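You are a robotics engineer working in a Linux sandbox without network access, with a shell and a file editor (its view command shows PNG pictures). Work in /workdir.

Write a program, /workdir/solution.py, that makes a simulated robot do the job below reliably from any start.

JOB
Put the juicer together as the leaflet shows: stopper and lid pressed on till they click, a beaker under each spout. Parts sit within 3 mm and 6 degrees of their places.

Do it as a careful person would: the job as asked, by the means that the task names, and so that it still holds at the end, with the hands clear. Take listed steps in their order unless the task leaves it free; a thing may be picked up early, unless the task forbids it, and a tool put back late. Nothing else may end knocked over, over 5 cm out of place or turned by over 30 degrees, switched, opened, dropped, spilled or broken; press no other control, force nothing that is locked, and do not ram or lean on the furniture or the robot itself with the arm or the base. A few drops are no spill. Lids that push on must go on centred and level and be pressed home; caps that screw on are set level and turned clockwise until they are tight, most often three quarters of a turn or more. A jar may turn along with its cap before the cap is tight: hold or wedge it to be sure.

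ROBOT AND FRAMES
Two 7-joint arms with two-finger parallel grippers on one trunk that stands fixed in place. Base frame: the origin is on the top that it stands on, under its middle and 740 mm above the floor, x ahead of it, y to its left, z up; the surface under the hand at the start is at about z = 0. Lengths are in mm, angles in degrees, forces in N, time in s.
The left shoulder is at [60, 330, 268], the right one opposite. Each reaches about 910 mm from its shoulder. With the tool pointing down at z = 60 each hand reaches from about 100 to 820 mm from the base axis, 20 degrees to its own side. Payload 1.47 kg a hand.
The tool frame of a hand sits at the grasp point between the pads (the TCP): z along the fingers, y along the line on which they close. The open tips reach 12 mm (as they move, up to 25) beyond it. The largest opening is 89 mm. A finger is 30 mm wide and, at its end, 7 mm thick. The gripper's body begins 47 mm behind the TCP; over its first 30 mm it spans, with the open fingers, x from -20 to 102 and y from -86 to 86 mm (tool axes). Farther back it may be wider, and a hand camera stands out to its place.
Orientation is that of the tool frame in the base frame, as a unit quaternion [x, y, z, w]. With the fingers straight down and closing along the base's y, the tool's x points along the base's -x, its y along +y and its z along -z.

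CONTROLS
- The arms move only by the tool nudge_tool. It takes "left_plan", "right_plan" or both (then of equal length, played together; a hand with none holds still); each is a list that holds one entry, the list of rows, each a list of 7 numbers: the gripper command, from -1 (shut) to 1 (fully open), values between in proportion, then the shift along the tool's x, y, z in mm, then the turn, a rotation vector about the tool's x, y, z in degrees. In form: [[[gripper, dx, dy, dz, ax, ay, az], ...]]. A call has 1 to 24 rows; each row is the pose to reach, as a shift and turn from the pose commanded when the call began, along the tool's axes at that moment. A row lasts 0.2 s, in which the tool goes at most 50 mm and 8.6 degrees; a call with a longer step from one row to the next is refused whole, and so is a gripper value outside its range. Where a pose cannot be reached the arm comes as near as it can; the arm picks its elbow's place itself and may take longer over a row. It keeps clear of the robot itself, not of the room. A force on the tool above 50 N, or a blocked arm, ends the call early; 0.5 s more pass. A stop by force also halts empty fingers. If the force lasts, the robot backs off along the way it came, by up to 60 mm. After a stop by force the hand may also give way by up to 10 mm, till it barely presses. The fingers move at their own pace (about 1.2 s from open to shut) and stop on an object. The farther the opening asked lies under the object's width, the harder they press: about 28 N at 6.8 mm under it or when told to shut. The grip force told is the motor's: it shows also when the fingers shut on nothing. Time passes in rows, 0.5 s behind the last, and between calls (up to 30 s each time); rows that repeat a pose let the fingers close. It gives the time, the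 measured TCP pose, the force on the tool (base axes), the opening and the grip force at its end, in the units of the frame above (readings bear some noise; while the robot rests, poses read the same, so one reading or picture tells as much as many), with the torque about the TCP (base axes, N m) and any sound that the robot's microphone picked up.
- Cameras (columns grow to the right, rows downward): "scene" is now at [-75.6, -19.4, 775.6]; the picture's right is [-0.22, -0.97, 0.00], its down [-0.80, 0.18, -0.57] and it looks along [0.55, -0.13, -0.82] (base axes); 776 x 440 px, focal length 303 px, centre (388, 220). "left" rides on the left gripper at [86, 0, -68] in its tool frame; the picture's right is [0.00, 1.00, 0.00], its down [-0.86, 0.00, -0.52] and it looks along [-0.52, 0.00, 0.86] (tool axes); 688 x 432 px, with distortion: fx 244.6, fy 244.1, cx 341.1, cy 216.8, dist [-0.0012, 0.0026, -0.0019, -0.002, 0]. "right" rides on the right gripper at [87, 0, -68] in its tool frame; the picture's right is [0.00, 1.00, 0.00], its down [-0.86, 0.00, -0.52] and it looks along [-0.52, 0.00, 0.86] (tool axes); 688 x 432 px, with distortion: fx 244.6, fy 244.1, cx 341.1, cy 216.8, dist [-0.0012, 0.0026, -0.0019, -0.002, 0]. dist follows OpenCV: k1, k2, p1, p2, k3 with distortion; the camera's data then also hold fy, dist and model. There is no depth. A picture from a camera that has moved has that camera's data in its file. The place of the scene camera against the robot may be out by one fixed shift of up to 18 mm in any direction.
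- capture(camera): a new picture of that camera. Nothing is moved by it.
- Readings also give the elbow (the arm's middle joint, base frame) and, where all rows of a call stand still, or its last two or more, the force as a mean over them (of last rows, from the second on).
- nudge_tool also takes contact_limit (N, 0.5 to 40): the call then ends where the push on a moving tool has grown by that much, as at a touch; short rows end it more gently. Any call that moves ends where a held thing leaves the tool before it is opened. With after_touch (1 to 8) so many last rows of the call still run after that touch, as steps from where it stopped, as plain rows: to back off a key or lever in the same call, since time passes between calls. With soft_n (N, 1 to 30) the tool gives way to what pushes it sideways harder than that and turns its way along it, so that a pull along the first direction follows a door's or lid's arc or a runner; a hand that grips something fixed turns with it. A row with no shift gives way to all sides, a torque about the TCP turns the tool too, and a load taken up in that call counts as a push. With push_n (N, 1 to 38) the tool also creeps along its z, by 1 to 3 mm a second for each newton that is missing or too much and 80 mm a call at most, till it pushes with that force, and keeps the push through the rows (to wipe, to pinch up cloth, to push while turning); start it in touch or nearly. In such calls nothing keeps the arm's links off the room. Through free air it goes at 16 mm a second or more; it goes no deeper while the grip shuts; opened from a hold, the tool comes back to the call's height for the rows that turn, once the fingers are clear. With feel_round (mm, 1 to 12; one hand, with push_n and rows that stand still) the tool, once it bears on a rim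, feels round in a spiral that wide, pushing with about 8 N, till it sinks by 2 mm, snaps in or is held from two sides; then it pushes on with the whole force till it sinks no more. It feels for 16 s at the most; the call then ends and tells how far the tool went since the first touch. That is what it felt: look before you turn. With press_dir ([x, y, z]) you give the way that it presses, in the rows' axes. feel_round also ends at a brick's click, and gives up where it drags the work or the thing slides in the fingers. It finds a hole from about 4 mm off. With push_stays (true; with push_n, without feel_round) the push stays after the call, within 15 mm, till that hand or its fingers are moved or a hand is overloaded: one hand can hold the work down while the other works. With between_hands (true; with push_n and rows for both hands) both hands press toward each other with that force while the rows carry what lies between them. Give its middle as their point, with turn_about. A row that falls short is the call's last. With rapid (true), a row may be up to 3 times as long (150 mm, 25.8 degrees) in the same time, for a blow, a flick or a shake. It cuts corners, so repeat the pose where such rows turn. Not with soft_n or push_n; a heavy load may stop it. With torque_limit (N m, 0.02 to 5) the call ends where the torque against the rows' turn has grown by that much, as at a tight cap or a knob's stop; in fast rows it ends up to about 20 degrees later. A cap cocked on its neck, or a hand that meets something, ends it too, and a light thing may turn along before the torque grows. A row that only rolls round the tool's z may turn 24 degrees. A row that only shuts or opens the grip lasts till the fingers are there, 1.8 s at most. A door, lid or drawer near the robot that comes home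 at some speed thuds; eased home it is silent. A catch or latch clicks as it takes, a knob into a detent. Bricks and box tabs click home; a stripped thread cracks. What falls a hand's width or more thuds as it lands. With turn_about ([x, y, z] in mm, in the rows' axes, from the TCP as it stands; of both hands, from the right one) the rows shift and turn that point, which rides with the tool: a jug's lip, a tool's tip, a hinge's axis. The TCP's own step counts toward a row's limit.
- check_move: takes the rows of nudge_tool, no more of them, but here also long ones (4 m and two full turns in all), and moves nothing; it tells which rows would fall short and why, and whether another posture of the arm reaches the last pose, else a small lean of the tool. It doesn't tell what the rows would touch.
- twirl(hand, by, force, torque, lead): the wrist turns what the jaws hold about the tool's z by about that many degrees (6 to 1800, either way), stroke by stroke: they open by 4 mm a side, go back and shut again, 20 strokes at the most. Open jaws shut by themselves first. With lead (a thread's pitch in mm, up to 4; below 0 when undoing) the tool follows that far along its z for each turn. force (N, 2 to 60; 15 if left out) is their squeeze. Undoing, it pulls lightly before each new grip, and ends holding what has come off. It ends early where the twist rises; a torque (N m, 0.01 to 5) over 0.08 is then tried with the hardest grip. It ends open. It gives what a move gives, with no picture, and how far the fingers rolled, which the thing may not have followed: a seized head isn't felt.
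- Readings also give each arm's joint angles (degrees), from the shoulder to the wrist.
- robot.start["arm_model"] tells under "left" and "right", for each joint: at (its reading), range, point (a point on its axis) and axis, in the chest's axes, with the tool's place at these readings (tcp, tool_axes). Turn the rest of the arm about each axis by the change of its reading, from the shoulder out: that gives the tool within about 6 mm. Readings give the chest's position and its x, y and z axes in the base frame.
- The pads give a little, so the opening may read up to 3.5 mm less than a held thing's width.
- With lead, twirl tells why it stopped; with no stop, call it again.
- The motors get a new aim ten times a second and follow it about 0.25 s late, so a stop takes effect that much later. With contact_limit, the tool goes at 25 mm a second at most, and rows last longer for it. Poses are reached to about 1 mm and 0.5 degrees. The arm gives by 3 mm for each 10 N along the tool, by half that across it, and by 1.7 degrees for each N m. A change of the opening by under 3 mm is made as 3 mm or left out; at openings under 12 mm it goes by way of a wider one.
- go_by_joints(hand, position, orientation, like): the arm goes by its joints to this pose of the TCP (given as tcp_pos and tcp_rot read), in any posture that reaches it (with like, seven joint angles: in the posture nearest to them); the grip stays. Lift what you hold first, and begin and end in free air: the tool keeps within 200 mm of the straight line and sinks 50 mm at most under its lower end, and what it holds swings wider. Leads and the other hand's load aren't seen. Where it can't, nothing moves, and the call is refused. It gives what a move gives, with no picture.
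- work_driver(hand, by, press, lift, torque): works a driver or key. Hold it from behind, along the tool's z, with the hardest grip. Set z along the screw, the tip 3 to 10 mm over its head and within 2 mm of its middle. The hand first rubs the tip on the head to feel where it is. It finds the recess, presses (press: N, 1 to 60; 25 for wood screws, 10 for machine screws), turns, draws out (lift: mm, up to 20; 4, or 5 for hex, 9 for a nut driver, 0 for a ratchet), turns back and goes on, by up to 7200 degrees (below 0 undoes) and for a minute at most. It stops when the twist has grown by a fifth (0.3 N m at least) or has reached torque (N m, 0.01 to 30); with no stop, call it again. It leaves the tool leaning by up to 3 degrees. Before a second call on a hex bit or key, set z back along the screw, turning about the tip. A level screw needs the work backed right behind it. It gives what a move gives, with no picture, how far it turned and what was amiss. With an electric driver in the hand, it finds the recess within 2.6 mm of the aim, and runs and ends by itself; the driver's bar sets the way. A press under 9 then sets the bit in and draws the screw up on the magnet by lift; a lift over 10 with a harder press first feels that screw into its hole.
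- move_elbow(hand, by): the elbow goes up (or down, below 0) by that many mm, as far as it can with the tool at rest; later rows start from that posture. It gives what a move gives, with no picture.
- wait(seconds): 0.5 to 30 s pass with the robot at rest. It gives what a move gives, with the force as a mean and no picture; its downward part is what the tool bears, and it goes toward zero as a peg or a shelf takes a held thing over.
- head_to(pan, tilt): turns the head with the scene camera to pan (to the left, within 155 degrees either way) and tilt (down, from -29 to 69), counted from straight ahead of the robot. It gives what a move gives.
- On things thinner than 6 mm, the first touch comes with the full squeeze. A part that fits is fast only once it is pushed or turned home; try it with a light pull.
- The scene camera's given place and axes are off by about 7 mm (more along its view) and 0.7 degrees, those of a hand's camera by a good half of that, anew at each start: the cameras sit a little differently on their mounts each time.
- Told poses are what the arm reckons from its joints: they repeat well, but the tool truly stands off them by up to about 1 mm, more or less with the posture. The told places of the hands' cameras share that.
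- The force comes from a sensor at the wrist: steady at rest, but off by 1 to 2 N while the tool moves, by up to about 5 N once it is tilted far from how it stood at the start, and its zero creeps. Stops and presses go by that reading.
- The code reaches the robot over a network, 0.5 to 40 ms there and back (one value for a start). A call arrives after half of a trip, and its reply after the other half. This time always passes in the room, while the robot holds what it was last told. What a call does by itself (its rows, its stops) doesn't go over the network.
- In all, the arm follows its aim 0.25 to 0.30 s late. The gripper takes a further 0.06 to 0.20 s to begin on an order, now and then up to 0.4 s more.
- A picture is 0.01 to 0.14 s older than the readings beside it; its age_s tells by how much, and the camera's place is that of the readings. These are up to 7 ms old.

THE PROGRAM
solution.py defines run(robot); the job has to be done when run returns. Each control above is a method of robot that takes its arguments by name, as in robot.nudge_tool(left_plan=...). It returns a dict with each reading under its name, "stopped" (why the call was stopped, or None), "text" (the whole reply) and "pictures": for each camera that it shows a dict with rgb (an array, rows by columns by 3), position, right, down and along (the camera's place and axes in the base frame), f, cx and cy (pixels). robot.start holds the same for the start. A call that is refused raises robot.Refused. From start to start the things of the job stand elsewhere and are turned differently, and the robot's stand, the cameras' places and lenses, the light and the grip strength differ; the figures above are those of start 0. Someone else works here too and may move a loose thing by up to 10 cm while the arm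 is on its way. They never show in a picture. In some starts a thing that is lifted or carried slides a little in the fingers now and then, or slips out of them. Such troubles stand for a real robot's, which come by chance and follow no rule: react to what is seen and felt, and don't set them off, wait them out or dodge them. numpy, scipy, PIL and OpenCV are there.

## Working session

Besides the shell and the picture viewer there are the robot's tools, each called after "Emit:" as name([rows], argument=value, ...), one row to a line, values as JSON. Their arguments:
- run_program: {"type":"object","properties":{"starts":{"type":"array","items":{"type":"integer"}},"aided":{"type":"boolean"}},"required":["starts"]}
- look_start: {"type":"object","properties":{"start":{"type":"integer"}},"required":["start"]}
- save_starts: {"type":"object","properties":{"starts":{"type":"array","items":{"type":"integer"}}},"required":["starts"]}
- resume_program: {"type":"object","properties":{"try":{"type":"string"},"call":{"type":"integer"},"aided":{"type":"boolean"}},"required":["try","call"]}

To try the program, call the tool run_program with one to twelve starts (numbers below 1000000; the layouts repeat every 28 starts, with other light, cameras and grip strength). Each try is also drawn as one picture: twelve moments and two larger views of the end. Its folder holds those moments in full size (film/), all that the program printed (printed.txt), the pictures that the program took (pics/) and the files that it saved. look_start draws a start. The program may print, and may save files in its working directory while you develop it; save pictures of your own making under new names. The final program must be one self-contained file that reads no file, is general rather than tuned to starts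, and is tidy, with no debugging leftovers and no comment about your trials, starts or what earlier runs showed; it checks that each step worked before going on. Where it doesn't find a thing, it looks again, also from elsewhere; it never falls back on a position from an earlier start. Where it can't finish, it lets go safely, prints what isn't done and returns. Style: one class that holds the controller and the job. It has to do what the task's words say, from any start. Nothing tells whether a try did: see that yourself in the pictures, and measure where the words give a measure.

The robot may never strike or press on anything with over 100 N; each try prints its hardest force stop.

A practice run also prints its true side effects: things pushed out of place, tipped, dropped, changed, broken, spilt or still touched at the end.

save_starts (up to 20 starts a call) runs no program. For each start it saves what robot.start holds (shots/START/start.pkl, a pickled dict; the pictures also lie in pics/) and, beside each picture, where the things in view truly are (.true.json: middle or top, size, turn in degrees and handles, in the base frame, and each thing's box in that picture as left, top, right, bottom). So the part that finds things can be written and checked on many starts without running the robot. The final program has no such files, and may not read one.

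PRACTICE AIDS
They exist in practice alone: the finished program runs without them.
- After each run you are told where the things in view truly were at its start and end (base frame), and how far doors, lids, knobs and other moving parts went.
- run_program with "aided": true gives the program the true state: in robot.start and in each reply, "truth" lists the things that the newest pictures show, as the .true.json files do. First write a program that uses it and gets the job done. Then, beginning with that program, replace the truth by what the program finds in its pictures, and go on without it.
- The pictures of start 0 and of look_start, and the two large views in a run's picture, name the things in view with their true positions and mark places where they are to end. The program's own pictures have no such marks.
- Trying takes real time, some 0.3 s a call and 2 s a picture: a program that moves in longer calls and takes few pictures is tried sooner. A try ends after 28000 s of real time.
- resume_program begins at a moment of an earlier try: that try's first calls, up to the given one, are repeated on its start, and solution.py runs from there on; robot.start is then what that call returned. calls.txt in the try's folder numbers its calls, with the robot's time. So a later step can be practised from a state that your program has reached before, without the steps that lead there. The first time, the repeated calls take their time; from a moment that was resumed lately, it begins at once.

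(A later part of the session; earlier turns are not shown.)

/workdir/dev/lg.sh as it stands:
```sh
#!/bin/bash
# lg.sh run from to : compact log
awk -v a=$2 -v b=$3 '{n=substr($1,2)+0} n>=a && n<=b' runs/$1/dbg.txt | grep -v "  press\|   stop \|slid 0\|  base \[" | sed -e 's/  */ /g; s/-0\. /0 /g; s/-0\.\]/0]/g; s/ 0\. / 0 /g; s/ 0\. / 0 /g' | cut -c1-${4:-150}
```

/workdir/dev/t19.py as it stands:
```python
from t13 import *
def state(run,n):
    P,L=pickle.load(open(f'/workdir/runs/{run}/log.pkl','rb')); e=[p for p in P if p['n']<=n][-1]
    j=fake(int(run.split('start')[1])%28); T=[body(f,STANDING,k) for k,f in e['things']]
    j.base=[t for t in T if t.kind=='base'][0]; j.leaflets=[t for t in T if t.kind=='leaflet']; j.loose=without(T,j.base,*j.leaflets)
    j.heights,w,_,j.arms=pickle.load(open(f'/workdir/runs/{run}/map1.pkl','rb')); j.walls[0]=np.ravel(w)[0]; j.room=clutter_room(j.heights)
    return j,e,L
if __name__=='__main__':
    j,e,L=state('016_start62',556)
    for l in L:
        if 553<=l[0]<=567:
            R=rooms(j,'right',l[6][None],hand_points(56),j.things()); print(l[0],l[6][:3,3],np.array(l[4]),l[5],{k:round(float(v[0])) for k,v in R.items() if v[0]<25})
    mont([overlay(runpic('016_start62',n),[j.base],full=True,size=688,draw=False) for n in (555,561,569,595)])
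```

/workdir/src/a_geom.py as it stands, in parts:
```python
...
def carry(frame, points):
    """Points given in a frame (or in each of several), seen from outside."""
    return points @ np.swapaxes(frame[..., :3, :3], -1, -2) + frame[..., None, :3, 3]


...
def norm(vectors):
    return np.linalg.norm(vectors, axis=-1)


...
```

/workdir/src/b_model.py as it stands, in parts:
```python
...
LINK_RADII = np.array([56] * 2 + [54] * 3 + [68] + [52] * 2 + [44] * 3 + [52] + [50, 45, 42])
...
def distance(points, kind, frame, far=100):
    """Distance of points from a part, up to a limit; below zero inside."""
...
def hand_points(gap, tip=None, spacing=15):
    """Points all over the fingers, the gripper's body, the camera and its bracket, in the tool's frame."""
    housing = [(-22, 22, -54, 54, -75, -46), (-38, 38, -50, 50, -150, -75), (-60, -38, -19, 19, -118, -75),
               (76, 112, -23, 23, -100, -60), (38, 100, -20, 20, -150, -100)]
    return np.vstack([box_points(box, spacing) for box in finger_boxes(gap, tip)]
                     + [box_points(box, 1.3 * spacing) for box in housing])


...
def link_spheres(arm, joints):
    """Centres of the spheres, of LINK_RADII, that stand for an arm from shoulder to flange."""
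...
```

```bash
cd /workdir/dev; export OMP_NUM_THREADS=1; cat > t34.py <<'E'
from t19 import *
np.set_printoptions(precision=1,suppress=True,linewidth=200,legacy='1.25')
def detail(j,hand,l,gap):
    arm=j.arms[hand]; q=np.array(l[4])[None]; S=link_spheres(arm,q)[0]; P=carry(l[6],hand_points(gap))
    sh=norm(S-arm.points[1])-LINK_RADII; col=distance(S,'column',arm.foot,300)-LINK_RADII
    return dict(sh=sh[5:].min().round(),shi=5+sh[5:].argmin(),col=col[5:].min().round(),coli=5+col[5:].argmin(),hsh=(norm(P-arm.points[1])).min().round(),hcol=distance(P,'column',arm.foot,300).min().round()), S
for run,ns in (('019_start120',(386,408,432,479,462,463,464,527,528,529,547,548,549)),('018_start63',(300,)),('018_start85',(109,)),('018_start94',(237,)),('018_start59',(385,)),('018_start83',(336,)),('019_start129',(495,)),('016_start64',(303,))):
    j,e,L=state(run,ns[0])
    for l in L:
        if l[0] in ns:
            d,S=detail(j,l[1],l,28); print(run,l[0],l[1][0],l[6][:3,3],'err',l[3][:2],np.array(l[4]),d, 'wrist',S[11]-j.arms[l[1]].points[1])
E
python3 t34.py | sed -e 's/  */ /g; s/np.float64//g'
```

```text
019_start120 386 l [185. 263.4 54.4] err [ 9.9 18.7] [-24.6 -9.9 4.8 170. 33.7 66.3 13.6] {'sh': 136.0, 'shi': 10, 'col': 100.0, 'coli': 14, 'hsh': 157.0, 'hcol': 36.0} wrist [179.4 64.9 2. ]
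019_start120 408 l [183.2 256.5 55.3] err [ 7.2 12.4] [-19.6 -10.6 1.6 170.5 34.1 66.1 14.2] {'sh': 134.0, 'shi': 10, 'col': 99.0, 'coli': 14, 'hsh': 155.0, 'hcol': 37.0} wrist [179. 58.3 2.7]
019_start120 432 l [181.1 250.4 54.5] err [4.3 6.7] [-18.6 -10.7 2.8 170.9 35.1 65.9 14.3] {'sh': 132.0, 'shi': 10, 'col': 97.0, 'coli': 11, 'hsh': 155.0, 'hcol': 38.0} wrist [179.1 50.9 1.7]
019_start120 462 l [273.2 220.4 370.6] err [-0.2 -0.5] [ 16.9 -25.9 0.1 117.3 9.5 111.9 -37.4] {'sh': 230.0, 'shi': 5, 'col': 232.0, 'coli': 5, 'hsh': 229.0, 'hcol': 219.0} wrist [252. -77.2 355.6]
019_start120 463 l [156.1 88.6 500.1] err [-0.3 0.1] [ 67.1 -30.9 0.7 98.9 0.2 111.8 -97.4] {'sh': 230.0, 'shi': 5, 'col': 232.0, 'coli': 5, 'hsh': 315.0, 'hcol': 300.0} wrist [ 66.8 -170.5 478.5]
019_start120 464 l [100.8 184.5 360.1] err [-0.2 -0.3] [ 73.9 -63.3 0.3 138.9 0.1 104.2 -90.9] {'sh': 230.0, 'shi': 5, 'col': 234.0, 'coli': 5, 'hsh': 146.0, 'hcol': 148.0} wrist [ 18.9 -71.8 338.8]
019_start120 479 l [176.8 241.3 55. ] err [4.1 6.1] [-15.8 -11.4 2.7 171.6 36.4 65.7 14.6] {'sh': 128.0, 'shi': 10, 'col': 93.0, 'coli': 11, 'hsh': 152.0, 'hcol': 38.0} wrist [177.7 41.6 1.7]
019_start120 527 l [243.1 342.9 274.8] err [0.4 0.1] [-29.3 -21.1 -1.1 136. 18.5 111.9 22.4] {'sh': 230.0, 'shi': 5, 'col': 232.0, 'coli': 5, 'hsh': 148.0, 'hcol': 115.0} wrist [246.7 146.2 218.4]
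019_start120 528 l [269. 214.9 369. ] err [-0.2 0.1] [ 18.9 -25.8 -0.2 117.5 9.3 112. -36.7] {'sh': 230.0, 'shi': 5, 'col': 232.0, 'coli': 5, 'hsh': 227.0, 'hcol': 217.0} wrist [250.6 -84.2 354. ]
019_start120 529 l [153. 85.3 500.8] err [-0.4 -0.3] [ 70.2 -30.5 -0.5 98.5 -0.3 111.9 -95.4] {'sh': 230.0, 'shi': 5, 'col': 232.0, 'coli': 5, 'hsh': 317.0, 'hcol': 300.0} wrist [ 66. -172.9 479.2]
019_start120 547 l [187.3 247.7 134.7] err [-0. -0.] [-14.7 -27.8 -0.5 166.2 27.9 85.1 24.5] {'sh': 155.0, 'shi': 10, 'col': 115.0, 'coli': 14, 'hsh': 123.0, 'hcol': 48.0} wrist [188.3 51.3 79.1]
019_start120 548 l [187. 247.7 134.9] err [-0.3 -0. ] [-14.7 -27.8 -0.5 166.1 27.9 85.2 24.4] {'sh': 155.0, 'shi': 10, 'col': 115.0, 'coli': 14, 'hsh': 123.0, 'hcol': 47.0} wrist [188.6 51.4 79.6]
019_start120 549 l [241.9 343.6 274.8] err [-0.1 0.6] [-29.4 -21.7 -1. 136.2 18.2 111.7 22.4] {'sh': 230.0, 'shi': 5, 'col': 232.0, 'coli': 5, 'hsh': 147.0, 'hcol': 114.0} wrist [244.6 144.8 220.2]
018_start63 300 r [ 171.7 -362.7 59.3] err [2.3 1.6] [ 19.5 -20.2 -3. 171.8 -20.1 66.2 -13.2] {'sh': 127.0, 'shi': 10, 'col': 100.0, 'coli': 14, 'hsh': 143.0, 'hcol': 32.0} wrist [171.8 51. 28.6]
018_start85 109 r [ 93.1 -103. 79.8] err [ 0.4 -0.3] [ 79.2 -35.8 3.2 175.2 3.1 40.5 95.4] {'sh': 110.0, 'shi': 10, 'col': 103.0, 'coli': 11, 'hsh': 182.0, 'hcol': 120.0} wrist [ 19.8 151.7 58.6]
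018_start94 237 l [280.4 481.7 78.1] err [ 0.4 -0.4] [-24. -28.1 3.8 174.8 -52.5 33.7 -65.8] {'sh': 112.0, 'shi': 10, 'col': 96.0, 'coli': 11, 'hsh': 193.0, 'hcol': 126.0} wrist [151.3 55.6 39.3]
018_start59 385 r [ 196.6 -278.4 59. ] err [0.3 0. ] [-23. -21.2 6.3 173. 31.4 63.8 19.3] {'sh': 121.0, 'shi': 10, 'col': 97.0, 'coli': 11, 'hsh': 147.0, 'hcol': 43.0} wrist [165.9 -49.9 26.6]
018_start83 336 r [ 365.3 -224.2 100. ] err [-0.2 0. ] [ 6.3 -26.4 13.8 172.8 -54. 11.6 -96.4] {'sh': 122.0, 'shi': 10, 'col': 105.0, 'coli': 11, 'hsh': 207.0, 'hcol': 137.0} wrist [160.9 59.2 41.2]
019_start129 495 r [ 286.9 -446.6 58.8] err [-0.5 -0.1] [-51.2 -18. -1.2 172.6 65.5 44.2 37.7] {'sh': 123.0, 'shi': 10, 'col': 96.0, 'coli': 11, 'hsh': 195.0, 'hcol': 123.0} wrist [ 107.6 -139.6 18.7]
016_start64 303 l [140.6 435.9 82.5] err [0.4 0.1] [-75.2 -33.7 -1.1 173. 14.7 68.1 20.3] {'sh': 121.0, 'shi': 10, 'col': 104.0, 'coli': 14, 'hsh': 134.0, 'hcol': 49.0} wrist [ 38.4 158.7 63.7]
```

```bash
cd /workdir; for r in 126:55:110 127:95:250 129:55:260; do IFS=: read s a b <<< $r; echo == $s; dev/lg.sh 019_start$s $a $b 170 | grep -v "feeling\|track\|steady 0.[789]\|first\| plan \| -> " | head -42; done
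```

```text
== 126
[57] set bowl short [ 0.3 0.2 -0.7] [-0.1, -0.1, -0.5]
[62] sits bowl 1 [ 0.4 0.1 -1.2] tilt 1.1 turn -0.5
[62] == done bowl clock 106.6 real 770 cpu 68
[78] held stopper gap 20.7 steady 0.67 [ 0.4 -0.1 0.8 0 -0.1 0 ]
[78] held stopper gap 20.7 SLID 0.76 [-9.5 -1. 4.6 -1.3 -8.3 -3.4]
[78] carry stopper 239.1 turn 330 [ 0 0 31.] [ 0 0 31.]
[78] carry stopper 231.2 turn 330 [ 0 0 31.] [ 0 0 31.]
[78] TROUBLE the stopper cannot be set down there as it sits in the fingers
[79] carry stopper 210.8 turn 75 [ 0 0 31.] [ 0 0 31.]
[79] carry stopper 8.6 turn 75 [ 0 0 31.] [ 0 0 31.]
[83] held stopper gap 20.7 steady 0.59 [-0.2 0.1 -0.1 0 0 0 ]
[83] held stopper gap 20.7 SLID 0.66 [ -0.1 0.2 0 -0.9 -18.8 -10.2]
[83] carry stopper 217.6 turn 210 [ 0 0 31.] [ 0 0 31.]
[83] carry stopper 213.9 turn 210 [ 0 0 31.] [ 0 0 31.]
[84] held stopper gap 20.7 steady 0.59 [-0.2 0 -0.2 0 0 0 ]
[84] held stopper gap 20.7 SLID 0.65 [ 0.6 0 -0.6 -1.1 2.4 -1. ]
[84] carry stopper 206.8 turn 150 [ 0 0 31.] [ 0 0 31.]
[84] carry stopper 213.9 turn 195 [ 0 0 31.] [ 0 0 31.]
[85] held stopper gap 20.7 steady 0.67 [ 0.1 0 0.1 0 0 0 ]
[85] carry stopper 215.1 turn 30 [ 0 0 31.] [ 0 0 31.]
[85] carry stopper 212.2 turn 30 [ 0 0 31.] [ 0 0 31.]
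[86] held stopper gap 20.7 steady 0.65 [ 0 0 0 0 0 0]
[86] carry stopper 215.1 turn 0 [ 0 0 31.] [ 0 0 31.]
[86] carry stopper 212.2 turn 0 [ 0 0 31.] [ 0 0 31.]
[87] held stopper gap 20.7 steady 0.65 [ 0 0 0 0 0 0]
[87] carry stopper 215.1 turn 60 [ 0 0 31.] [ 0 0 31.]
[87] carry stopper 212.2 turn 60 [ 0 0 31.] [ 0 0 31.]
[98] recognise stopper 0.84@[ 536.6 -393.8 13. ]t0 0.84@[ 536.6 -393.8 13. ]t0
== 127
[99] == done stopper clock 177.8 real 847 cpu 69
[114] heard thud
[115] TROUBLE the cage slipped out of the fingers
[116] STOPPED go_by_joints stopped (right hand): the held thing left the tool; the commanded pose is now the measured one [261.1 95.5 169.5]
[116] LANDED right [ 94.1 24.8 -80.5 0.1 0 119.5] [ 65. 4. -0.4 122.3 0.2 53.8 125.1] [ 75. -11.2 0 125.3 0 65.9 -104.9]
[123] recognise cage 0.74@[217.3 69.4 35.5]t0 0.74@[217.3 69.4 35.5]t0
[142] carry cage 8.6 turn 0 [0 0 34.] [0 0 34.]
[150] set cage short [-0.2 -0.3 -0.3] [0.6, 0.4, -0.4]
[155] sits cage 1 [ 0.3 -1.4 0.3] tilt 0.2 turn 0.1
[155] == done cage clock 274.1 real 993 cpu 80
[163] recognise strainer 0.40@[440. 168. 42.5]t0 0.40@[440. 168. 42.5]t0
[170] recognise strainer 0.85@[440.8 167.6 42.5]t0 0.85@[440.8 167.6 42.5]t0
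[185] carry strainer 7.1 turn 210 [0 0 34.] [0 0 34.]
[193] set strainer short [-0.1 -0.4 -0.2] [0.6, 0.0, -0.8]
[198] sits strainer 1 [-0.7 0.4 -0.1] tilt 0.2 turn -150.0
[198] == done strainer clock 349.4 real 1106 cpu 88
[206] recognise auger 0.04@[196.5 236.8 49. ]t0 0.81@[275.2 222.6 49. ]t0 0.17@[73.4 50.9 49. ]t0
[218] STOPPED nudge_tool stopped in row 5 (left hand): the held thing left the tool; the commanded pose is now the measured one [275.4 218.3 127.7]
[218] TROUBLE the auger did not come away
[227] recognise auger 0.71@[273.3 223.3 49. ]t0 0.72@[273.3 223.3 49. ]t0 0.09@[75.6 21.4 49. ]t0
[247] carry auger 0.0 turn 0 [0 0 37.] [0 0 37.]
== 129
[56] set bowl short [ 0.5 0.4 -0.2] [0.1, -0.3, -0.4]
[61] sits bowl 1 [ 0 -0.1 0.2] tilt 0.4 turn 0.1
[61] == done bowl clock 122.4 real 741 cpu 60
[76] heard thud
[77] held stopper gap 18.1 steady -0.21 [0 0 0 0 0 0.]
[77] held stopper gap 18.1 SLID 0.44 [-18.9 -0.5 -16.2 0.1 -3.7 2.1]
[77] held stopper gap 18.1 SLID 0.66 [-22.7 -1.8 -30.5 -0.5 -38.7 -5.8]
[77] carry stopper 0.0 turn 255 [ 0 0 31.] [ 0 0 31.]
[78] STOPPED go_by_joints stopped (right hand): the held thing left the tool; the commanded pose is now the measured one [ 487.6 -377.2 127.1]
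[78] TROUBLE the right arm did not get there: stopped (right hand): the held thing left the tool; the commanded pose is now the measured one
[86] recognise stopper 0.02@[ 483.8 -383. 13. ]t0 0.85@[ 491.2 -375.4 13. ]t0
[102] carry stopper 7.1 turn 75 [ 0 0 31.] [ 0 0 31.]
[110] set stopper short [ 0.2 -0.2 5.6] [0.0, -0.2, -0.1]
[118] heard snap
[118] LANDED right [ 2.1 -1.6 9. -0.2 -0.3 -0.1] [-14.3 -39. 0.3 158. 0.1 60.8 41.6] None
[123] == done stopper clock 213.0 real 873 cpu 66
[140] carry cage 7.5 turn 180 [0 0 34.] [0 0 34.]
[148] set cage short [0.3 0.3 0.1] [0.3, -0.5, -0.6]
[153] sits cage 1 [-0.8 0.6 0.5] tilt 0.1 turn -179.7
[153] == done cage clock 257.3 real 947 cpu 70
[168] carry strainer 7.6 turn 180 [ 0 0 34.] [ 0 0 34.]
[176] set strainer short [-0.1 0 0.2] [0.3, -0.4, -0.9]
[181] sits strainer 1 [-1.8 0.2 -0.5] tilt 0.3 turn -180.0
[181] == done strainer clock 302.0 real 1014 cpu 74
[194] STOPPED nudge_tool stopped in row 7 (right hand): the held thing left the tool; the commanded pose is now the measured one [251.2 68.2 139.6]
[194] TROUBLE the auger did not come away
[202] recognise auger 0.73@[254.9 62.5 49. ]t0 0.73@[254.9 62.6 49. ]t0 0.13@[377. 38.7 49. ]t0
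[203] LANDED right [ 0.7 1.1 0.2 -0.1 -0.1 0.2] [ 22. 1. -22.8 98.1 0.1 81. -45.9] [ -3. 0.8 2.3 98.3 -0.2 81. -45.6]
[220] carry auger 0.8 turn 345 [ 0 0 37.] [ 0 0 37.]
[229] set auger short [0 -0.3 -0.2] [-0.6, -1.9, -1.1]
[234] sits auger 1 [0.5 0.2 1. ] tilt 0.3 turn -15.0
[234] == done auger clock 398.1 real 1157 cpu 83
[253] carry lid 4.0 turn 0 [ 0 0 48.] [ 0 0 48.]
```

```bash
cd /workdir; wc -l src/*.py; cat src/a_geom.py
```

```text
    82 src/a_geom.py
   376 src/b_model.py
   524 src/c_vis.py
   997 src/d_job.py
  1979 total
"""Puts the juicer together as its leaflet shows.

The hand cameras find the parts by their colours and outlines. Every part is looked at again before it is
taken, in the hand, and in its seat. Grasps are chosen by reach and by the room round the hand.
Lengths are in mm, angles in degrees, and poses are 4 x 4 matrices in the base frame.
"""
from contextlib import suppress
from functools import lru_cache
from itertools import product
from types import SimpleNamespace as Record

import cv2
import numpy as np
from scipy import linalg, ndimage
from scipy.spatial.transform import Rotation


# ---------------------------------------------------------------- poses

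def pose(position=(0, 0, 0), turn=(0, 0, 0)):
    """Pose(s) from a position and a rotation vector."""
    position, turn = np.broadcast_arrays(np.asarray(position, float), np.asarray(turn, float))
    result = np.zeros(position.shape[:-1] + (4, 4))
    result[..., :3, :3] = Rotation.from_rotvec(turn.reshape(-1, 3), degrees=True).as_matrix().reshape(
        turn.shape + (3,))
    result[..., :3, 3] = position
    result[..., 3, 3] = 1
    return result


def upright(x=0, y=0, z=0, yaw=0):
    x, y, z, yaw = np.broadcast_arrays(x, y, z, yaw)
    return pose(np.stack([x, y, z], -1), np.stack([0 * yaw, 0 * yaw, yaw], -1))


def raised(frame, height):
    return upright(z=height) @ frame


def inverse(frame):
    return np.linalg.inv(frame)


def twist(frame):
    """Position and rotation vector of a pose, as six numbers."""
    return np.r_[frame[:3, 3], Rotation.from_matrix(frame[:3, :3]).as_rotvec(degrees=True)]


def carry(frame, points):
    """Points given in a frame (or in each of several), seen from outside."""
    return points @ np.swapaxes(frame[..., :3, :3], -1, -2) + frame[..., None, :3, 3]


def level_axes(frame, point):
    """The base's axes at a point, seen from a frame."""
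    return inverse(frame) @ pose(point)


def yaw_of(frame):
    return np.degrees(np.arctan2(frame[..., 1, 0], frame[..., 0, 0]))


def tilt_of(frame):
    return np.degrees(np.arccos(np.clip(frame[2, 2], -1, 1)))


def wrap(angle, period=360):
    return (angle + period / 2) % period - period / 2


def norm(vectors):
    return np.linalg.norm(vectors, axis=-1)


def circle(radius, z, x=0, y=0, count=36):
    angle = np.linspace(0, 2 * np.pi, count, endpoint=False)
    return np.c_[x + radius * np.cos(angle), y + radius * np.sin(angle), np.full(count, z)]


def corners(box):
    return np.array([[x, y, z] for x in box[0:2] for y in box[2:4] for z in box[4:6]], float)
```

```bash
cd /workdir; cat src/b_model.py
```

```text
# ---------------------------------------------------------------- the parts

def shape(lathes, boxes=(), spots=(), lines=()):
    """A part as turned profiles (x, y, [(radius, height), ...]), boxes and coloured spots."""
    walls = [(x, y, *a, *b) for x, y, profile in lathes for a, b in zip(profile, profile[1:])]
    rings = [(x, y, *point) for x, y, profile in lathes for point in dict.fromkeys(profile) if point[0]]
    lines = list(lines) + [(c[i], c[i | bit]) for c in map(corners, boxes)
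                           for i in range(8) for bit in (1, 2, 4) if not i & bit]
    return Record(walls=walls, rings=rings, lines=lines, boxes=list(boxes), spots=list(spots))


def streak(start, end, count):
    return np.linspace(start, end, count)


# A part's frame stands under its axis. The tower of the base, the key of the bowl and the tab of the lid
# lie along +y, the juice spout along +x and the wipers of the cage along x.
SHAPES = {
    'base': shape([(0, 0, [(73, 0), (74, 82), (65.5, 118), (65.5, 126), (61.5, 126), (58.6, 118), (0, 118)]),
                   (0, 0, [(6.6, 118), (6.6, 148), (0, 148)])],
                  [(-17, 17, 66, 87.7, 118, 198), (-15, 15, 74, 86, 20, 118)],
                  [('red', circle(35, 119, count=16)), ('dark', streak((-12, 83, 199), (12, 83, 199), 8))]),
    'bowl': shape([(0, 0, [(8.3, 4), (54.4, 4), (56.4, 62), (59.5, 62), (57.8, 0)]),
                   (87, 0, [(10.5, 27), (10.5, 40.2), (7.8, 40.2), (7.8, 27)])],
                  [(-4.5, 4.5, 59.4, 75.3, 8, 54.7), (-105, -59.4, -15, 15, 9, 31)],
                  [('dark', streak((-70, 0, 32), (-100, 0, 32), 6)), ('dark', streak((0, 65, 55), (0, 71, 55), 3)),
                   ('dark', streak((66, 0, 28), (102, 0, 28), 6)), ('glass', circle(30, 5, count=12))]),
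    'stopper': shape([(0, 0, [(0, 0), (6, 0), (6.5, 10), (10.9, 10), (10.8, 25.5), (0, 25.5)])],
                     spots=[('orange', circle(6, 26, count=8)), ('orange', circle(11.2, 18, count=8))]),
    'cage': shape([(0, 0, [(53.4, 55), (53.6, 71), (50.3, 71), (49.3, 55)]),
                   (0, 0, [(51.5, 0), (53, 8.7), (46.9, 8.7), (46.7, 0)])],
                  spots=[('white', circle(52, 71.1, count=24))]
                  + [('orange', streak((x, 0, 14), (x, 0, 50), 12)) for x in (-50, 50)],
                  lines=[carry(upright(yaw=yaw), np.array([(50, y, 12), (50, y, 52)]))
                         for yaw in range(0, 360, 60) for y in (-3.5, 3.5)]),
    'strainer': shape([(0, 0, [(31.2, 0), (47.6, 65.8), (47.7, 85), (43.8, 85), (44, 65.8), (29.3, 0)])],
                      spots=[('brown', circle(45.7, 85.1))]),
    'auger': shape([(0, 0, [(23.4, 0), (36, 52), (8.9, 72), (9, 96.5), (0, 98)])],
                   spots=[('dark', circle(24, 62, count=16))]),
    'lid': shape([(0, 0, [(64.5, 0), (60.1, 52.6), (0, 52.6)]),
                  (0, -28, [(23.1, 52.6), (23.2, 115), (20.7, 115)])],
                 [(-4.5, 4.5, 64, 75.6, 4, 22)],
                 [('red', streak((0, 67, 22.1), (0, 73, 22.1), 4)), ('glass', circle(45, 53, count=12))]),
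    'pusher': shape([(0, 0, [(18.1, 0), (19.4, 60), (24.8, 60), (24.5, 77.3), (0, 77.3)])],
                    spots=[('dark', circle(r, z, count=12)) for r, z in ((20, 78), (25, 68), (19.5, 25))]),
    'beaker': shape([(0, 0, [(25.6, 0), (28.6, 100), (25.8, 100), (23, 4), (0, 4)])],
                    spots=[('white', circle(27.2, 100.1))]),
    'holder': shape([], [(-22.5, 22.5, -22.5, 22.5, 0, 16)], [('white', circle(16, 16.1, count=12))]),
    'leaflet': shape([], [(0, 1, -210, 210, 0, 301)]),
}

# The outline of the wide open fingers in the tool's frame, by which a hand camera is set true.
SHAPES['fingers'] = shape([], lines=[np.multiply(line, (1, side, 1)) for side in (-1, 1) for line in (
    [(-14.5, 44.5, 8), (-14.5, 44.5, -23)], [(-12, 44.5, 10.2), (12, 44.5, 10.2)], [(15, 52, 10), (15, 52, -3)],
    [(15, 52.8, -7), (15, 52.8, -26)], [(-15, 48, -28.4), (-15, 51, -28.4)])])

# The circle by which a part is first spotted: its height and radius, and a colour and the radius it shows at.
MARKS = {
    'base': (126, 65, 'red', 35), 'bowl': (4, 54.4, 'glass', 30), 'stopper': (25.5, 10.8, 'orange', 6),
    'cage': (71, 52, 'white', 52), 'strainer': (85, 45.7, 'brown', 45.7), 'auger': (52, 36, 'dark', 24),
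    'lid': (52.6, 60, 'glass', 45), 'pusher': (77.3, 24.5, 'dark', 16), 'beaker': (100, 27.2, 'white', 27.2),
    'holder': (16, 24, 'white', 16),
}

# What a hand has to keep clear of: tubes (x, y, inner and outer radius, z from, to) and boxes.
SOLIDS = {
    'base': ([(0, 0, 0, 74, 0, 92), (0, 0, 0, 71, 92, 108), (0, 0, 0, 67, 108, 126), (0, 0, 0, 7, 126, 148)],
             [(-17, 17, 66, 88, 20, 198), (-20, 20, -79, -70, 25, 60)]),
    'bowl': ([(0, 0, 55.5, 59.5, 0, 62), (0, 0, 0, 58, 0, 4), (87, 0, 0, 10.5, 27, 40)],
             [(-4.5, 4.5, 59, 75.5, 8, 55), (-105, -59, -15, 15, 9, 31), (59, 107, -9.5, 9.5, 8.5, 27.5)]),
    'stopper': ([(0, 0, 0, 11, 0, 26)], []),
    'cage': ([(0, 0, 49.5, 53.6, 0, 71)], []),
    'strainer': ([(0, 0, 43.8, 47.7, 50, 85), (0, 0, 0, 43, 0, 50)], []),
    'auger': ([(0, 0, 0, 9, 70, 98), (0, 0, 0, 24, 60, 70), (0, 0, 0, 37, 0, 60)], []),
    'lid': ([(0, -28, 0, 23.2, 52, 115), (0, 0, 0, 63, 0, 52.6)], [(-4.5, 4.5, 60, 76, 0, 22)]),
    'pusher': ([(0, 0, 0, 25, 60, 78), (0, 0, 0, 19.5, 0, 60)], []),
    'beaker': ([(0, 0, 25.6, 28.6, 0, 100)], []),
    'holder': ([], [(-22.5, 22.5, -22.5, 22.5, 0, 16)]),
    'leaflet': ([], [(-4, 170, -212, 212, -3, 305)]),
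    'column': ([(0, 0, 0, 64, 0, 20), (0, 0, 0, 50, 20, 210)], []),
    'post': ([(0, 0, 0, 47, 0, 105), (0, 0, 0, 26, 105, 800)], []),
}

# How a part is taken: the middle of the grip, how deep the tips go, the radii of pinches at a rim (0 is a grip
# across), the width between the pads, the openings to come and to leave with, and the leans either way.
GRIPS = {
    'bowl': Record(at=(0, 0, 52), depth=20, radii=(-56.7, 56.7), width=5.5, come=24, leave=17, leans=(0, 15)),
    'stopper': Record(at=(0, 0, 19), depth=13, radii=(0,), width=21.5, come=40, leave=31, leans=(0, 15, 30, 45)),
    'cage': Record(at=(0, 0, 63), depth=16, radii=(-50.7, 50.7), width=6, come=22, leave=16, leans=(0, 10)),
    'strainer': Record(at=(0, 0, 77), depth=16, radii=(-44.4, 44.4), width=6, come=22, leave=16, leans=(0, 8)),
    'auger': Record(at=(0, 0, 88), depth=19, radii=(0,), width=18, come=38, leave=30, leans=(0, 15, 30, 45, 65, 85)),
    'lid': Record(at=(0, -28, 100), depth=30, radii=(0,), width=47, come=68, leave=60, leans=(0, 15, 30, 45, 65)),
    'pusher': Record(at=(0, 0, 69), depth=26, radii=(0,), width=49, come=68, leave=62, leans=(0, 15, 30, 45, 65)),
    'beaker': Record(at=(0, 0, 87), depth=26, radii=(0,), width=56, come=74, leave=68, leans=(0, 15, 30, 45, 60, 75)),
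}

STEEP_LEANS = (30, 45, 60, 75, 90)              # for a part that has fallen over

# How a part that has fallen over can lie: two points (radius, height) of its outline that touch the table.
LYING = {
    'stopper': [((10.9, 10), (10.8, 25.5)), ((10.8, 25.5), (0, 25.5))],
    'cage': [((53, 9), (53.6, 71))],
    'strainer': [((31.2, 0), (47.6, 65.8))],
    'auger': [((23.4, 0), (37, 50)), ((37, 50), (9, 96))],
    'pusher': [((18.1, 0), (24.8, 60)), ((24.5, 77.3), (0, 77.3))],
    'beaker': [((25.6, 0), (28.6, 100))],
}

# How a round thing is pushed with the corners of both finger tips: the opening and where they touch.
PUSHES = {'beaker': Record(opening=28, behind=26.2, height=50), 'base': Record(opening=50, behind=72.3, height=55)}
PUSH_LEANS = np.array([-50, -40, -30, -20, -10, -3, 3, 12, 25, 40, 55, 70])
SHOVE = 44                                      # how far a thing may be pushed out of the way

# The leaflet's steps: the part, what it sits on and where, and from how high above that it goes down.
STEPS = (
    ('bowl', 'base', (0, 0, 118), 97), ('stopper', 'bowl', (87, 0, 30), 45), ('cage', 'bowl', (0, 0, 5), 80),
    ('strainer', 'bowl', (0, 0, 5.3), 92), ('auger', 'base', (0, 0, 123), 105), ('lid', 'bowl', (0, 0, 57.5), 63),
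    ('pusher', 'lid', (0, -28, 54.5), 78), ('beaker', 'base', (112.7, 0, 0), 90),
    ('beaker', 'base', (-112.7, 0, 0), 90),
)
LEANING = pose((0, 0, 4), (0, 30, 0))           # a leaflet's sheet, from the middle of its lower edge
MIDDLE = (340, 0)                               # where both hands reach well
PICK_RISE = 90                                  # from how high a hand comes down on a part
TRIES = ((0, 0), (0, 0), (1.5, 0), (-1.5, 0), (0, 1.5), (0, -1.5))      # shifts to try if a part does not go in
SHOWS = 0.42                                    # the fit from which a part counts as seen
SURVEY = ((450, 90, -90), (450, 380, -90), (450, 690, -90), (330, 720, 90), (330, 400, 90), (330, 60, 90))
SNAP_TRAVEL = {'stopper': 3, 'lid': 3}          # how far above home a part may rest before it clicks
LET_DOWN = {'cage': 4, 'strainer': 4, 'pusher': 8}      # and how far it is let go, as the fingers get no lower

# The map of the table: its cells, and the height taken for what cannot be seen past.
GROUND = np.s_[-150:800:10, -1250:1000:10]
CLUTTER_TOP = 280

# After what turn about its axis a part looks the same again; the others are round.
PERIOD = {'base': 360, 'bowl': 360, 'lid': 360, 'cage': 180, 'holder': 90}

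# Limits of log brightness, log red over green and log blue over green, all against the table's.
COLOURS = {
    'table': ((-0.9, 0.35), (-0.05, 0.045), (-0.07, 0.04)),
    'white': ((-0.45, 1), (0.025, 0.2), (0.035, 0.2)),
    'glass': ((-0.9, -0.25), (-0.03, 0.11), (0.055, 0.22)),
    'dark': ((-4, -0.75), (-0.04, 0.3), (-0.06, 0.3)),
    'red': ((-4, -0.6), (0.42, 3), (-0.2, 0.3)),
    'orange': ((-1.4, 0.1), (0.36, 1.2), (-3, -0.22)),
    'brown': ((-1.4, -0.35), (0.13, 0.42), (-0.55, -0.06)),
}

# How far off a pose may be: three shifts and three turns.
JITTER = (0.4, 0.4, 0.4, 0.06, 0.06, 0.06)      # a told camera pose, from picture to picture
MOUNT = (5, 5, 5, 0.4, 0.4, 0.4)                # a camera on its mount
FINGERS = (0.2, 0.2, 0.4, 0.1, 0.1, 0.1)        # the open fingers in the tool's frame
STANDING = (10, 10, 0.01, 0.01, 0.01, 10)       # a part on the table
KNOWN = (1, 1, 0.01, 0.01, 0.01, 0.5)           # a part that was measured before
BUILT = (1, 1, 0.01, 0.01, 0.01, 0.12)          # the juicer, measured many times
RIDING = (0.6, 0.6, 0.01, 0.01, 0.01, 0.6)      # one of its parts against the others
SEATED = (2, 2, 2, 1.5, 1.5, 3)                 # a part that was just let go
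GRIPPED = (0.8, 0.5, 0.8, 0.7, 0.8, 1)          # a part in the fingers, about the middle of the grip
SLID = (4, 0.6, 4, 1.5, 5, 4)                   # the same after it has slid
SWUNG = (6, 0.6, 6, 2, 25, 8)                   # and after it has swung round
MOVED = (45, 45, 0.01, 0.01, 0.01, 15)          # the juicer after someone has moved it
ASKEW = (8, 8, 10, 10, 10, 10)                  # a part that fell onto its seat

HANDS = {'right': -1, 'left': 1}                # and the side that each is on
OTHER = {'right': 'left', 'left': 'right'}
HEADINGS = np.arange(0, 360, 15)
WIDE = 89                                       # the largest opening
CAMERA = np.array([[86, 0, -68]])               # in the tool's frame
WRIST = 247                                     # behind the TCP
JOINT_MARGINS = np.array([5, 5, 5, 4, 20, 6, 22])
JOINT_LEVERS = np.array([10, 10, 6, 8, 5, 6, 2.5])      # mm of the hand's way for each degree
LINK_RADII = np.array([56] * 2 + [54] * 3 + [68] + [52] * 2 + [44] * 3 + [52] + [50, 45, 42])
SWINGING, LOWER_ARM = np.s_[3:], np.s_[5:]      # which of those may meet things, and the robot itself
ROOMY = 12                                      # with less room than this, a hand feels its way
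UNFIT = 100                                     # the cost of what cannot be done

# How a part is pressed home with the finger tips: the opening, the height of its top and the hand's headings.
PRESSES = {'stopper': (0, 25.5, HEADINGS), 'lid': (54, 52.6, np.array([-100, -90, -80, 80, 90, 100]))}


@lru_cache(maxsize=None)
def part_points(kind):
    """Points round the outside of a part."""
    tubes, boxes = SOLIDS[kind]
    return np.vstack([circle(outer, z, x, y, 16) for x, y, _, outer, z0, z1 in tubes for z in np.linspace(z0, z1, 3)]
                     + [corners(box) for box in boxes])


def middle(kind, frame):
    """The point half way up a part's axis."""
    return frame[..., :3, 3] + frame[..., :3, 2] * part_points(kind)[:, 2].max() / 2


def on_table(kind, frame):
    return middle(kind, frame)[2] < 100


def beaker_places(base):
    return base @ pose([offset for kind, _, offset, _ in STEPS if kind == 'beaker'])


def lying_poses(kind):
    """The poses in which a part can lie on the table with its middle over the origin."""
    for (r0, z0), (r1, z1) in LYING.get(kind, ()):
        frame = pose(turn=(0, np.degrees(np.arctan2(z1 - z0, r1 - r0)), 0))
        yield upright(-middle(kind, frame)[0], 0, -frame[2, :3] @ (r0, 0, z0)) @ frame


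def distance(points, kind, frame, far=100):
    """Distance of points from a part, up to a limit; below zero inside."""
    tubes, boxes = SOLIDS[kind]
    local = (points - frame[:3, 3]) @ frame[:3, :3]
    near = ((local > part_points(kind).min(0) - far) & (local < part_points(kind).max(0) + far)).all(-1)
    x, y, z = local[near].T.astype(np.float32)
    gaps = [[np.maximum(np.hypot(x - cx, y - cy) - outer, inner - np.hypot(x - cx, y - cy) if inner else -99),
             np.maximum(z0 - z, z - z1)] for cx, cy, inner, outer, z0, z1 in tubes]
    gaps += [[np.maximum(low - v, v - high) for v, low, high in zip((x, y, z), box[::2], box[1::2])] for box in boxes]
    result = np.full(near.shape, float(far))
    result[near] = np.min([np.sqrt(sum(np.maximum(g, 0) ** 2 for g in gap)) + np.minimum(np.max(gap, 0), 0)
                           for gap in gaps], 0)
    return result


# ---------------------------------------------------------------- the hand

def tip_reach(gap):
    """How far the finger tips stand beyond the TCP."""
    return 55 * np.sqrt(1 - ((gap / 2 - 9) / 55) ** 2) - 30


def finger_boxes(gap, tip=None):
    half, tip = gap / 2, tip or tip_reach(gap)
    right = [(half, half + 8, tip - 17, tip), (half, half + 10, tip - 40, tip - 17),
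             (half, half + 26, tip - 62, tip - 40), (half, half + 44, tip - 85, tip - 62)]
    return [(-15, 15, *sorted((side * a, side * b)), z0, z1) for a, b, z0, z1 in right for side in (-1, 1)]


def box_points(box, spacing):
    """Points all over a box's faces."""
    axes = [np.linspace(low, high, int(np.ceil((high - low) / spacing)) + 1) for low, high in zip(box[::2], box[1::2])]
    points = np.stack(np.meshgrid(*axes), -1).reshape(-1, 3)
    return points[((points == box[::2]) | (points == box[1::2])).any(1)]


def hand_points(gap, tip=None, spacing=15):
    """Points all over the fingers, the gripper's body, the camera and its bracket, in the tool's frame."""
    housing = [(-22, 22, -54, 54, -75, -46), (-38, 38, -50, 50, -150, -75), (-60, -38, -19, 19, -118, -75),
               (76, 112, -23, 23, -100, -60), (38, 100, -20, 20, -150, -100)]
    return np.vstack([box_points(box, spacing) for box in finger_boxes(gap, tip)]
                     + [box_points(box, 1.3 * spacing) for box in housing])


def tool_pose(position, heading, lean=0):
    """The tool pointing down with its camera looking along a heading; a lean above zero lifts the camera."""
    lean = np.multiply.outer(lean, (0, 1, 0))
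    return pose(position) @ upright(yaw=heading) @ pose(turn=lean) @ pose(turn=(0, 180, 0))


def grasps(part):
    """A part's grasps, by lean and radius and then by heading.

    Each has the tool and the grip's middle in the part's frame, and a cost. The lid's tab should be in view.
    """
    grip, lying = GRIPS[part.kind], tilt_of(part.pose) > 20
    leans = sorted({side * lean for lean in grip.leans + STEEP_LEANS * int(lying) for side in (-1, 1)})
    lean, radius, heading = (table.ravel() for table in np.meshgrid(leans, grip.radii, HEADINGS, indexing='ij'))
    pinches = pose(grip.at) @ upright(yaw=heading) @ upright(y=radius)
    tools = pinches @ tool_pose((0, 0, 0), 0, lean) @ upright(z=grip.depth / 2 - tip_reach(grip.width))
    if part.kind == 'stopper':
        tools = raised(tools, 5 * (abs(lean) > 40)) @ upright(z=-2 * (abs(lean) > 40))
    costs = (lean / 30) ** 2 + 2.5 * (1 + np.sin(np.radians(heading))) * (part.kind == 'lid')
    return Record(tools=tools, pinches=pinches, leans=lean, costs=costs)


def ways_out(tools, pinches, depth, rise):
    """Ways from grips to where the hand hovers, each as six shifts of which the fourth is clear of the place.

    They begin along the part's axis, back along the tool, and to either side.
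    """
    lift = np.array([0, 0, 6.0])
    clear = lift + np.stack([pinches[:, :3, 2] * (depth + 12), tools[:, :3, 2] * -45,
                             pinches[:, :3, 0] * 55, pinches[:, :3, 0] * -55])
    hover = np.maximum(clear + lift, [-np.inf, -np.inf, rise])
    return np.stack([0 * clear, 0 * clear + lift, (lift + clear) / 2, clear, (clear + hover) / 2, hover], 2)


def pushes(kind, end, headings, lengths):
    """Pushes of a round thing along headings, each with all leans: its poses before and after, and the tool's after."""
    push, frames = PUSHES[kind], upright(*end[:2, 3], 0, headings)[:, None]
    starts = frames @ upright(x=-np.reshape(lengths, (-1, 1))) @ inverse(frames) @ end
    side = np.sign(PUSH_LEANS)
    tools = (frames @ upright(-push.behind, 0, push.height) @ tool_pose((0, 0, 0), 90 + 90 * side, PUSH_LEANS)
             @ upright(-12 * side, 0, 3 - tip_reach(push.opening)))
    return np.repeat(starts[:, 0], len(side), 0), np.tile(end, (tools[..., 0, 0].size, 1, 1)), np.vstack(tools)


# ---------------------------------------------------------------- the arms

def read_arm(start, hand):
    model = start['arm_model'][hand]
    chest = pose(start['chest position'])
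    chest[:3, :3] = np.transpose(start['chest axes'])
    tool = pose(model['tcp'])
    tool[:3, :3] = Rotation.from_matrix(np.transpose(model['tool_axes'])).as_matrix()
    axes = np.array(model['axis']) @ chest[:3, :3].T
    arm = Record(at=np.array(model['at']), limits=np.array(model['range']), tool=chest @ tool,
                 points=carry(chest, np.array(model['point'])), axes=axes / norm(axes)[:, None])
    arm.foot = upright(*arm.points[0, :2])
    arm.parking = tool_pose((250, HANDS[hand] * 740, 420), HANDS[hand] * 150)
    arm.waiting = link_spheres(arm, solve(arm, arm.parking[None])[0])[0]
    return arm


def forward(arm, joints):
    """For rows of joint angles: the tool's pose, and a point and the axis of each joint."""
    frame, points, axes = np.tile(np.eye(4), (len(joints), 1, 1)), [], []
    for point, axis, angle in zip(arm.points, arm.axes, (joints - arm.at).T):
        points.append(carry(frame, point[None])[:, 0])
        axes.append(frame[:, :3, :3] @ axis)
        frame = frame @ pose(point, angle[:, None] * axis) @ pose(-point)
    return frame @ arm.tool, np.stack(points, 1), np.stack(axes, 1)


def solve(arm, targets):
    """Joint angles that reach tool poses with the elbow straight up, and by how much they miss."""
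    wrist = targets[:, :3, 3] - WRIST * targets[:, :3, 2] - arm.points[0]
    bearing = np.degrees(np.arctan2(wrist[:, 1], wrist[:, 0]))
    heading = np.degrees(np.arctan2(targets[:, 1, 1], targets[:, 0, 1])) - 90
    joints = np.tile([0, 0, 0, 100, 0, 80, 0.], (len(targets), 1))
    sense = np.sign(arm.axes[0, 2])
    joints[:, 0], joints[:, 6] = sense * bearing, wrap(sense * (bearing - heading) + 180)
    free = [0, 1, 3, 4, 5, 6]
    for _ in range(16):
        tool, points, axes = forward(arm, joints)
        turn = Rotation.from_matrix(targets[:, :3, :3] @ np.swapaxes(tool[:, :3, :3], 1, 2)).as_rotvec()
        error = np.c_[targets[:, :3, 3] - tool[:, :3, 3], 200 * turn]
        effect = np.concatenate([np.cross(axes, tool[:, None, :3, 3] - points), 200 * axes], 2)[:, free]
        step = np.degrees(np.linalg.solve(effect @ np.swapaxes(effect, 1, 2) + 100 * np.eye(6),
                                          effect @ error[..., None])[..., 0])
        joints[:, free] += step / np.maximum(1, abs(step).max(1) / 25)[:, None]
    joints[:, 6] = wrap(joints[:, 6])
    return joints, norm(error)


def strain(arm, joints, miss):
    """A cost for postures that are stretched, out of reach or near a joint's end."""
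    room = np.minimum(joints - arm.limits[:, 0], arm.limits[:, 1] - joints) - JOINT_MARGINS
    stretch = np.maximum(1 - joints[:, 3] / 70, 0)
    return UNFIT * ((miss > 1) | (room < 0).any(1)) + 3 * (np.maximum(1 - room / 15, 0) ** 2).sum(1) + 6 * stretch


def postures_round(arm, tool):
    """Joint angles that put the tool above and beside a pose, drawn into the arm's reach or, the last, well in."""
    shifts = np.vstack([np.outer([50, 110, 180, 260], (0, 0, 1)), circle(60, 30, count=6), circle(110, 140, count=6),
                        np.outer([430, 500] - tool[2, 3], (0, 0, 1))])
    tools = pose(shifts) @ tool
    wrist = tools[:, :3, 3] - WRIST * tools[:, :3, 2] - arm.points[0]
    out, most = norm(wrist[:, :2]), np.sqrt(np.maximum(680 ** 2 - wrist[:, 2] ** 2, 9e4))
    most[-2:] = 380
    tools[:, :2, 3] += wrist[:, :2] * (np.clip(out, 260, most) / out - 1)[:, None]
    joints, miss = solve(arm, tools)
    within = ((joints > arm.limits[:, 0] + 2) & (joints < arm.limits[:, 1] - 2)).all(1)
    return joints[within & (miss < 1) & (tools[:, 2, 3] < 520)]


def link_spheres(arm, joints):
    """Centres of the spheres, of LINK_RADII, that stand for an arm from shoulder to flange."""
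    tool, points, axes = forward(arm, joints)
    shoulder, upper, elbow, wrist = points[:, 1], points[:, 2], points[:, 3], points[:, 4]
    centres = [shoulder + side * axes[:, 1] for side in (-40, 40)]
    centres += [shoulder + share * (upper - shoulder) for share in (0.3, 0.55, 0.8)] + [elbow]
    forearm = axes[:, 4] * np.sign((arm.points[4] - arm.points[3]) @ arm.axes[4])
    centres += [wrist - back * forearm for back in (300, 240, 180, 120, 60, 0)]
    centres += [tool[:, :3, 3] - back * tool[:, :3, 2] for back in (WRIST, 205, 165)]
    return np.stack(centres, 1)
```

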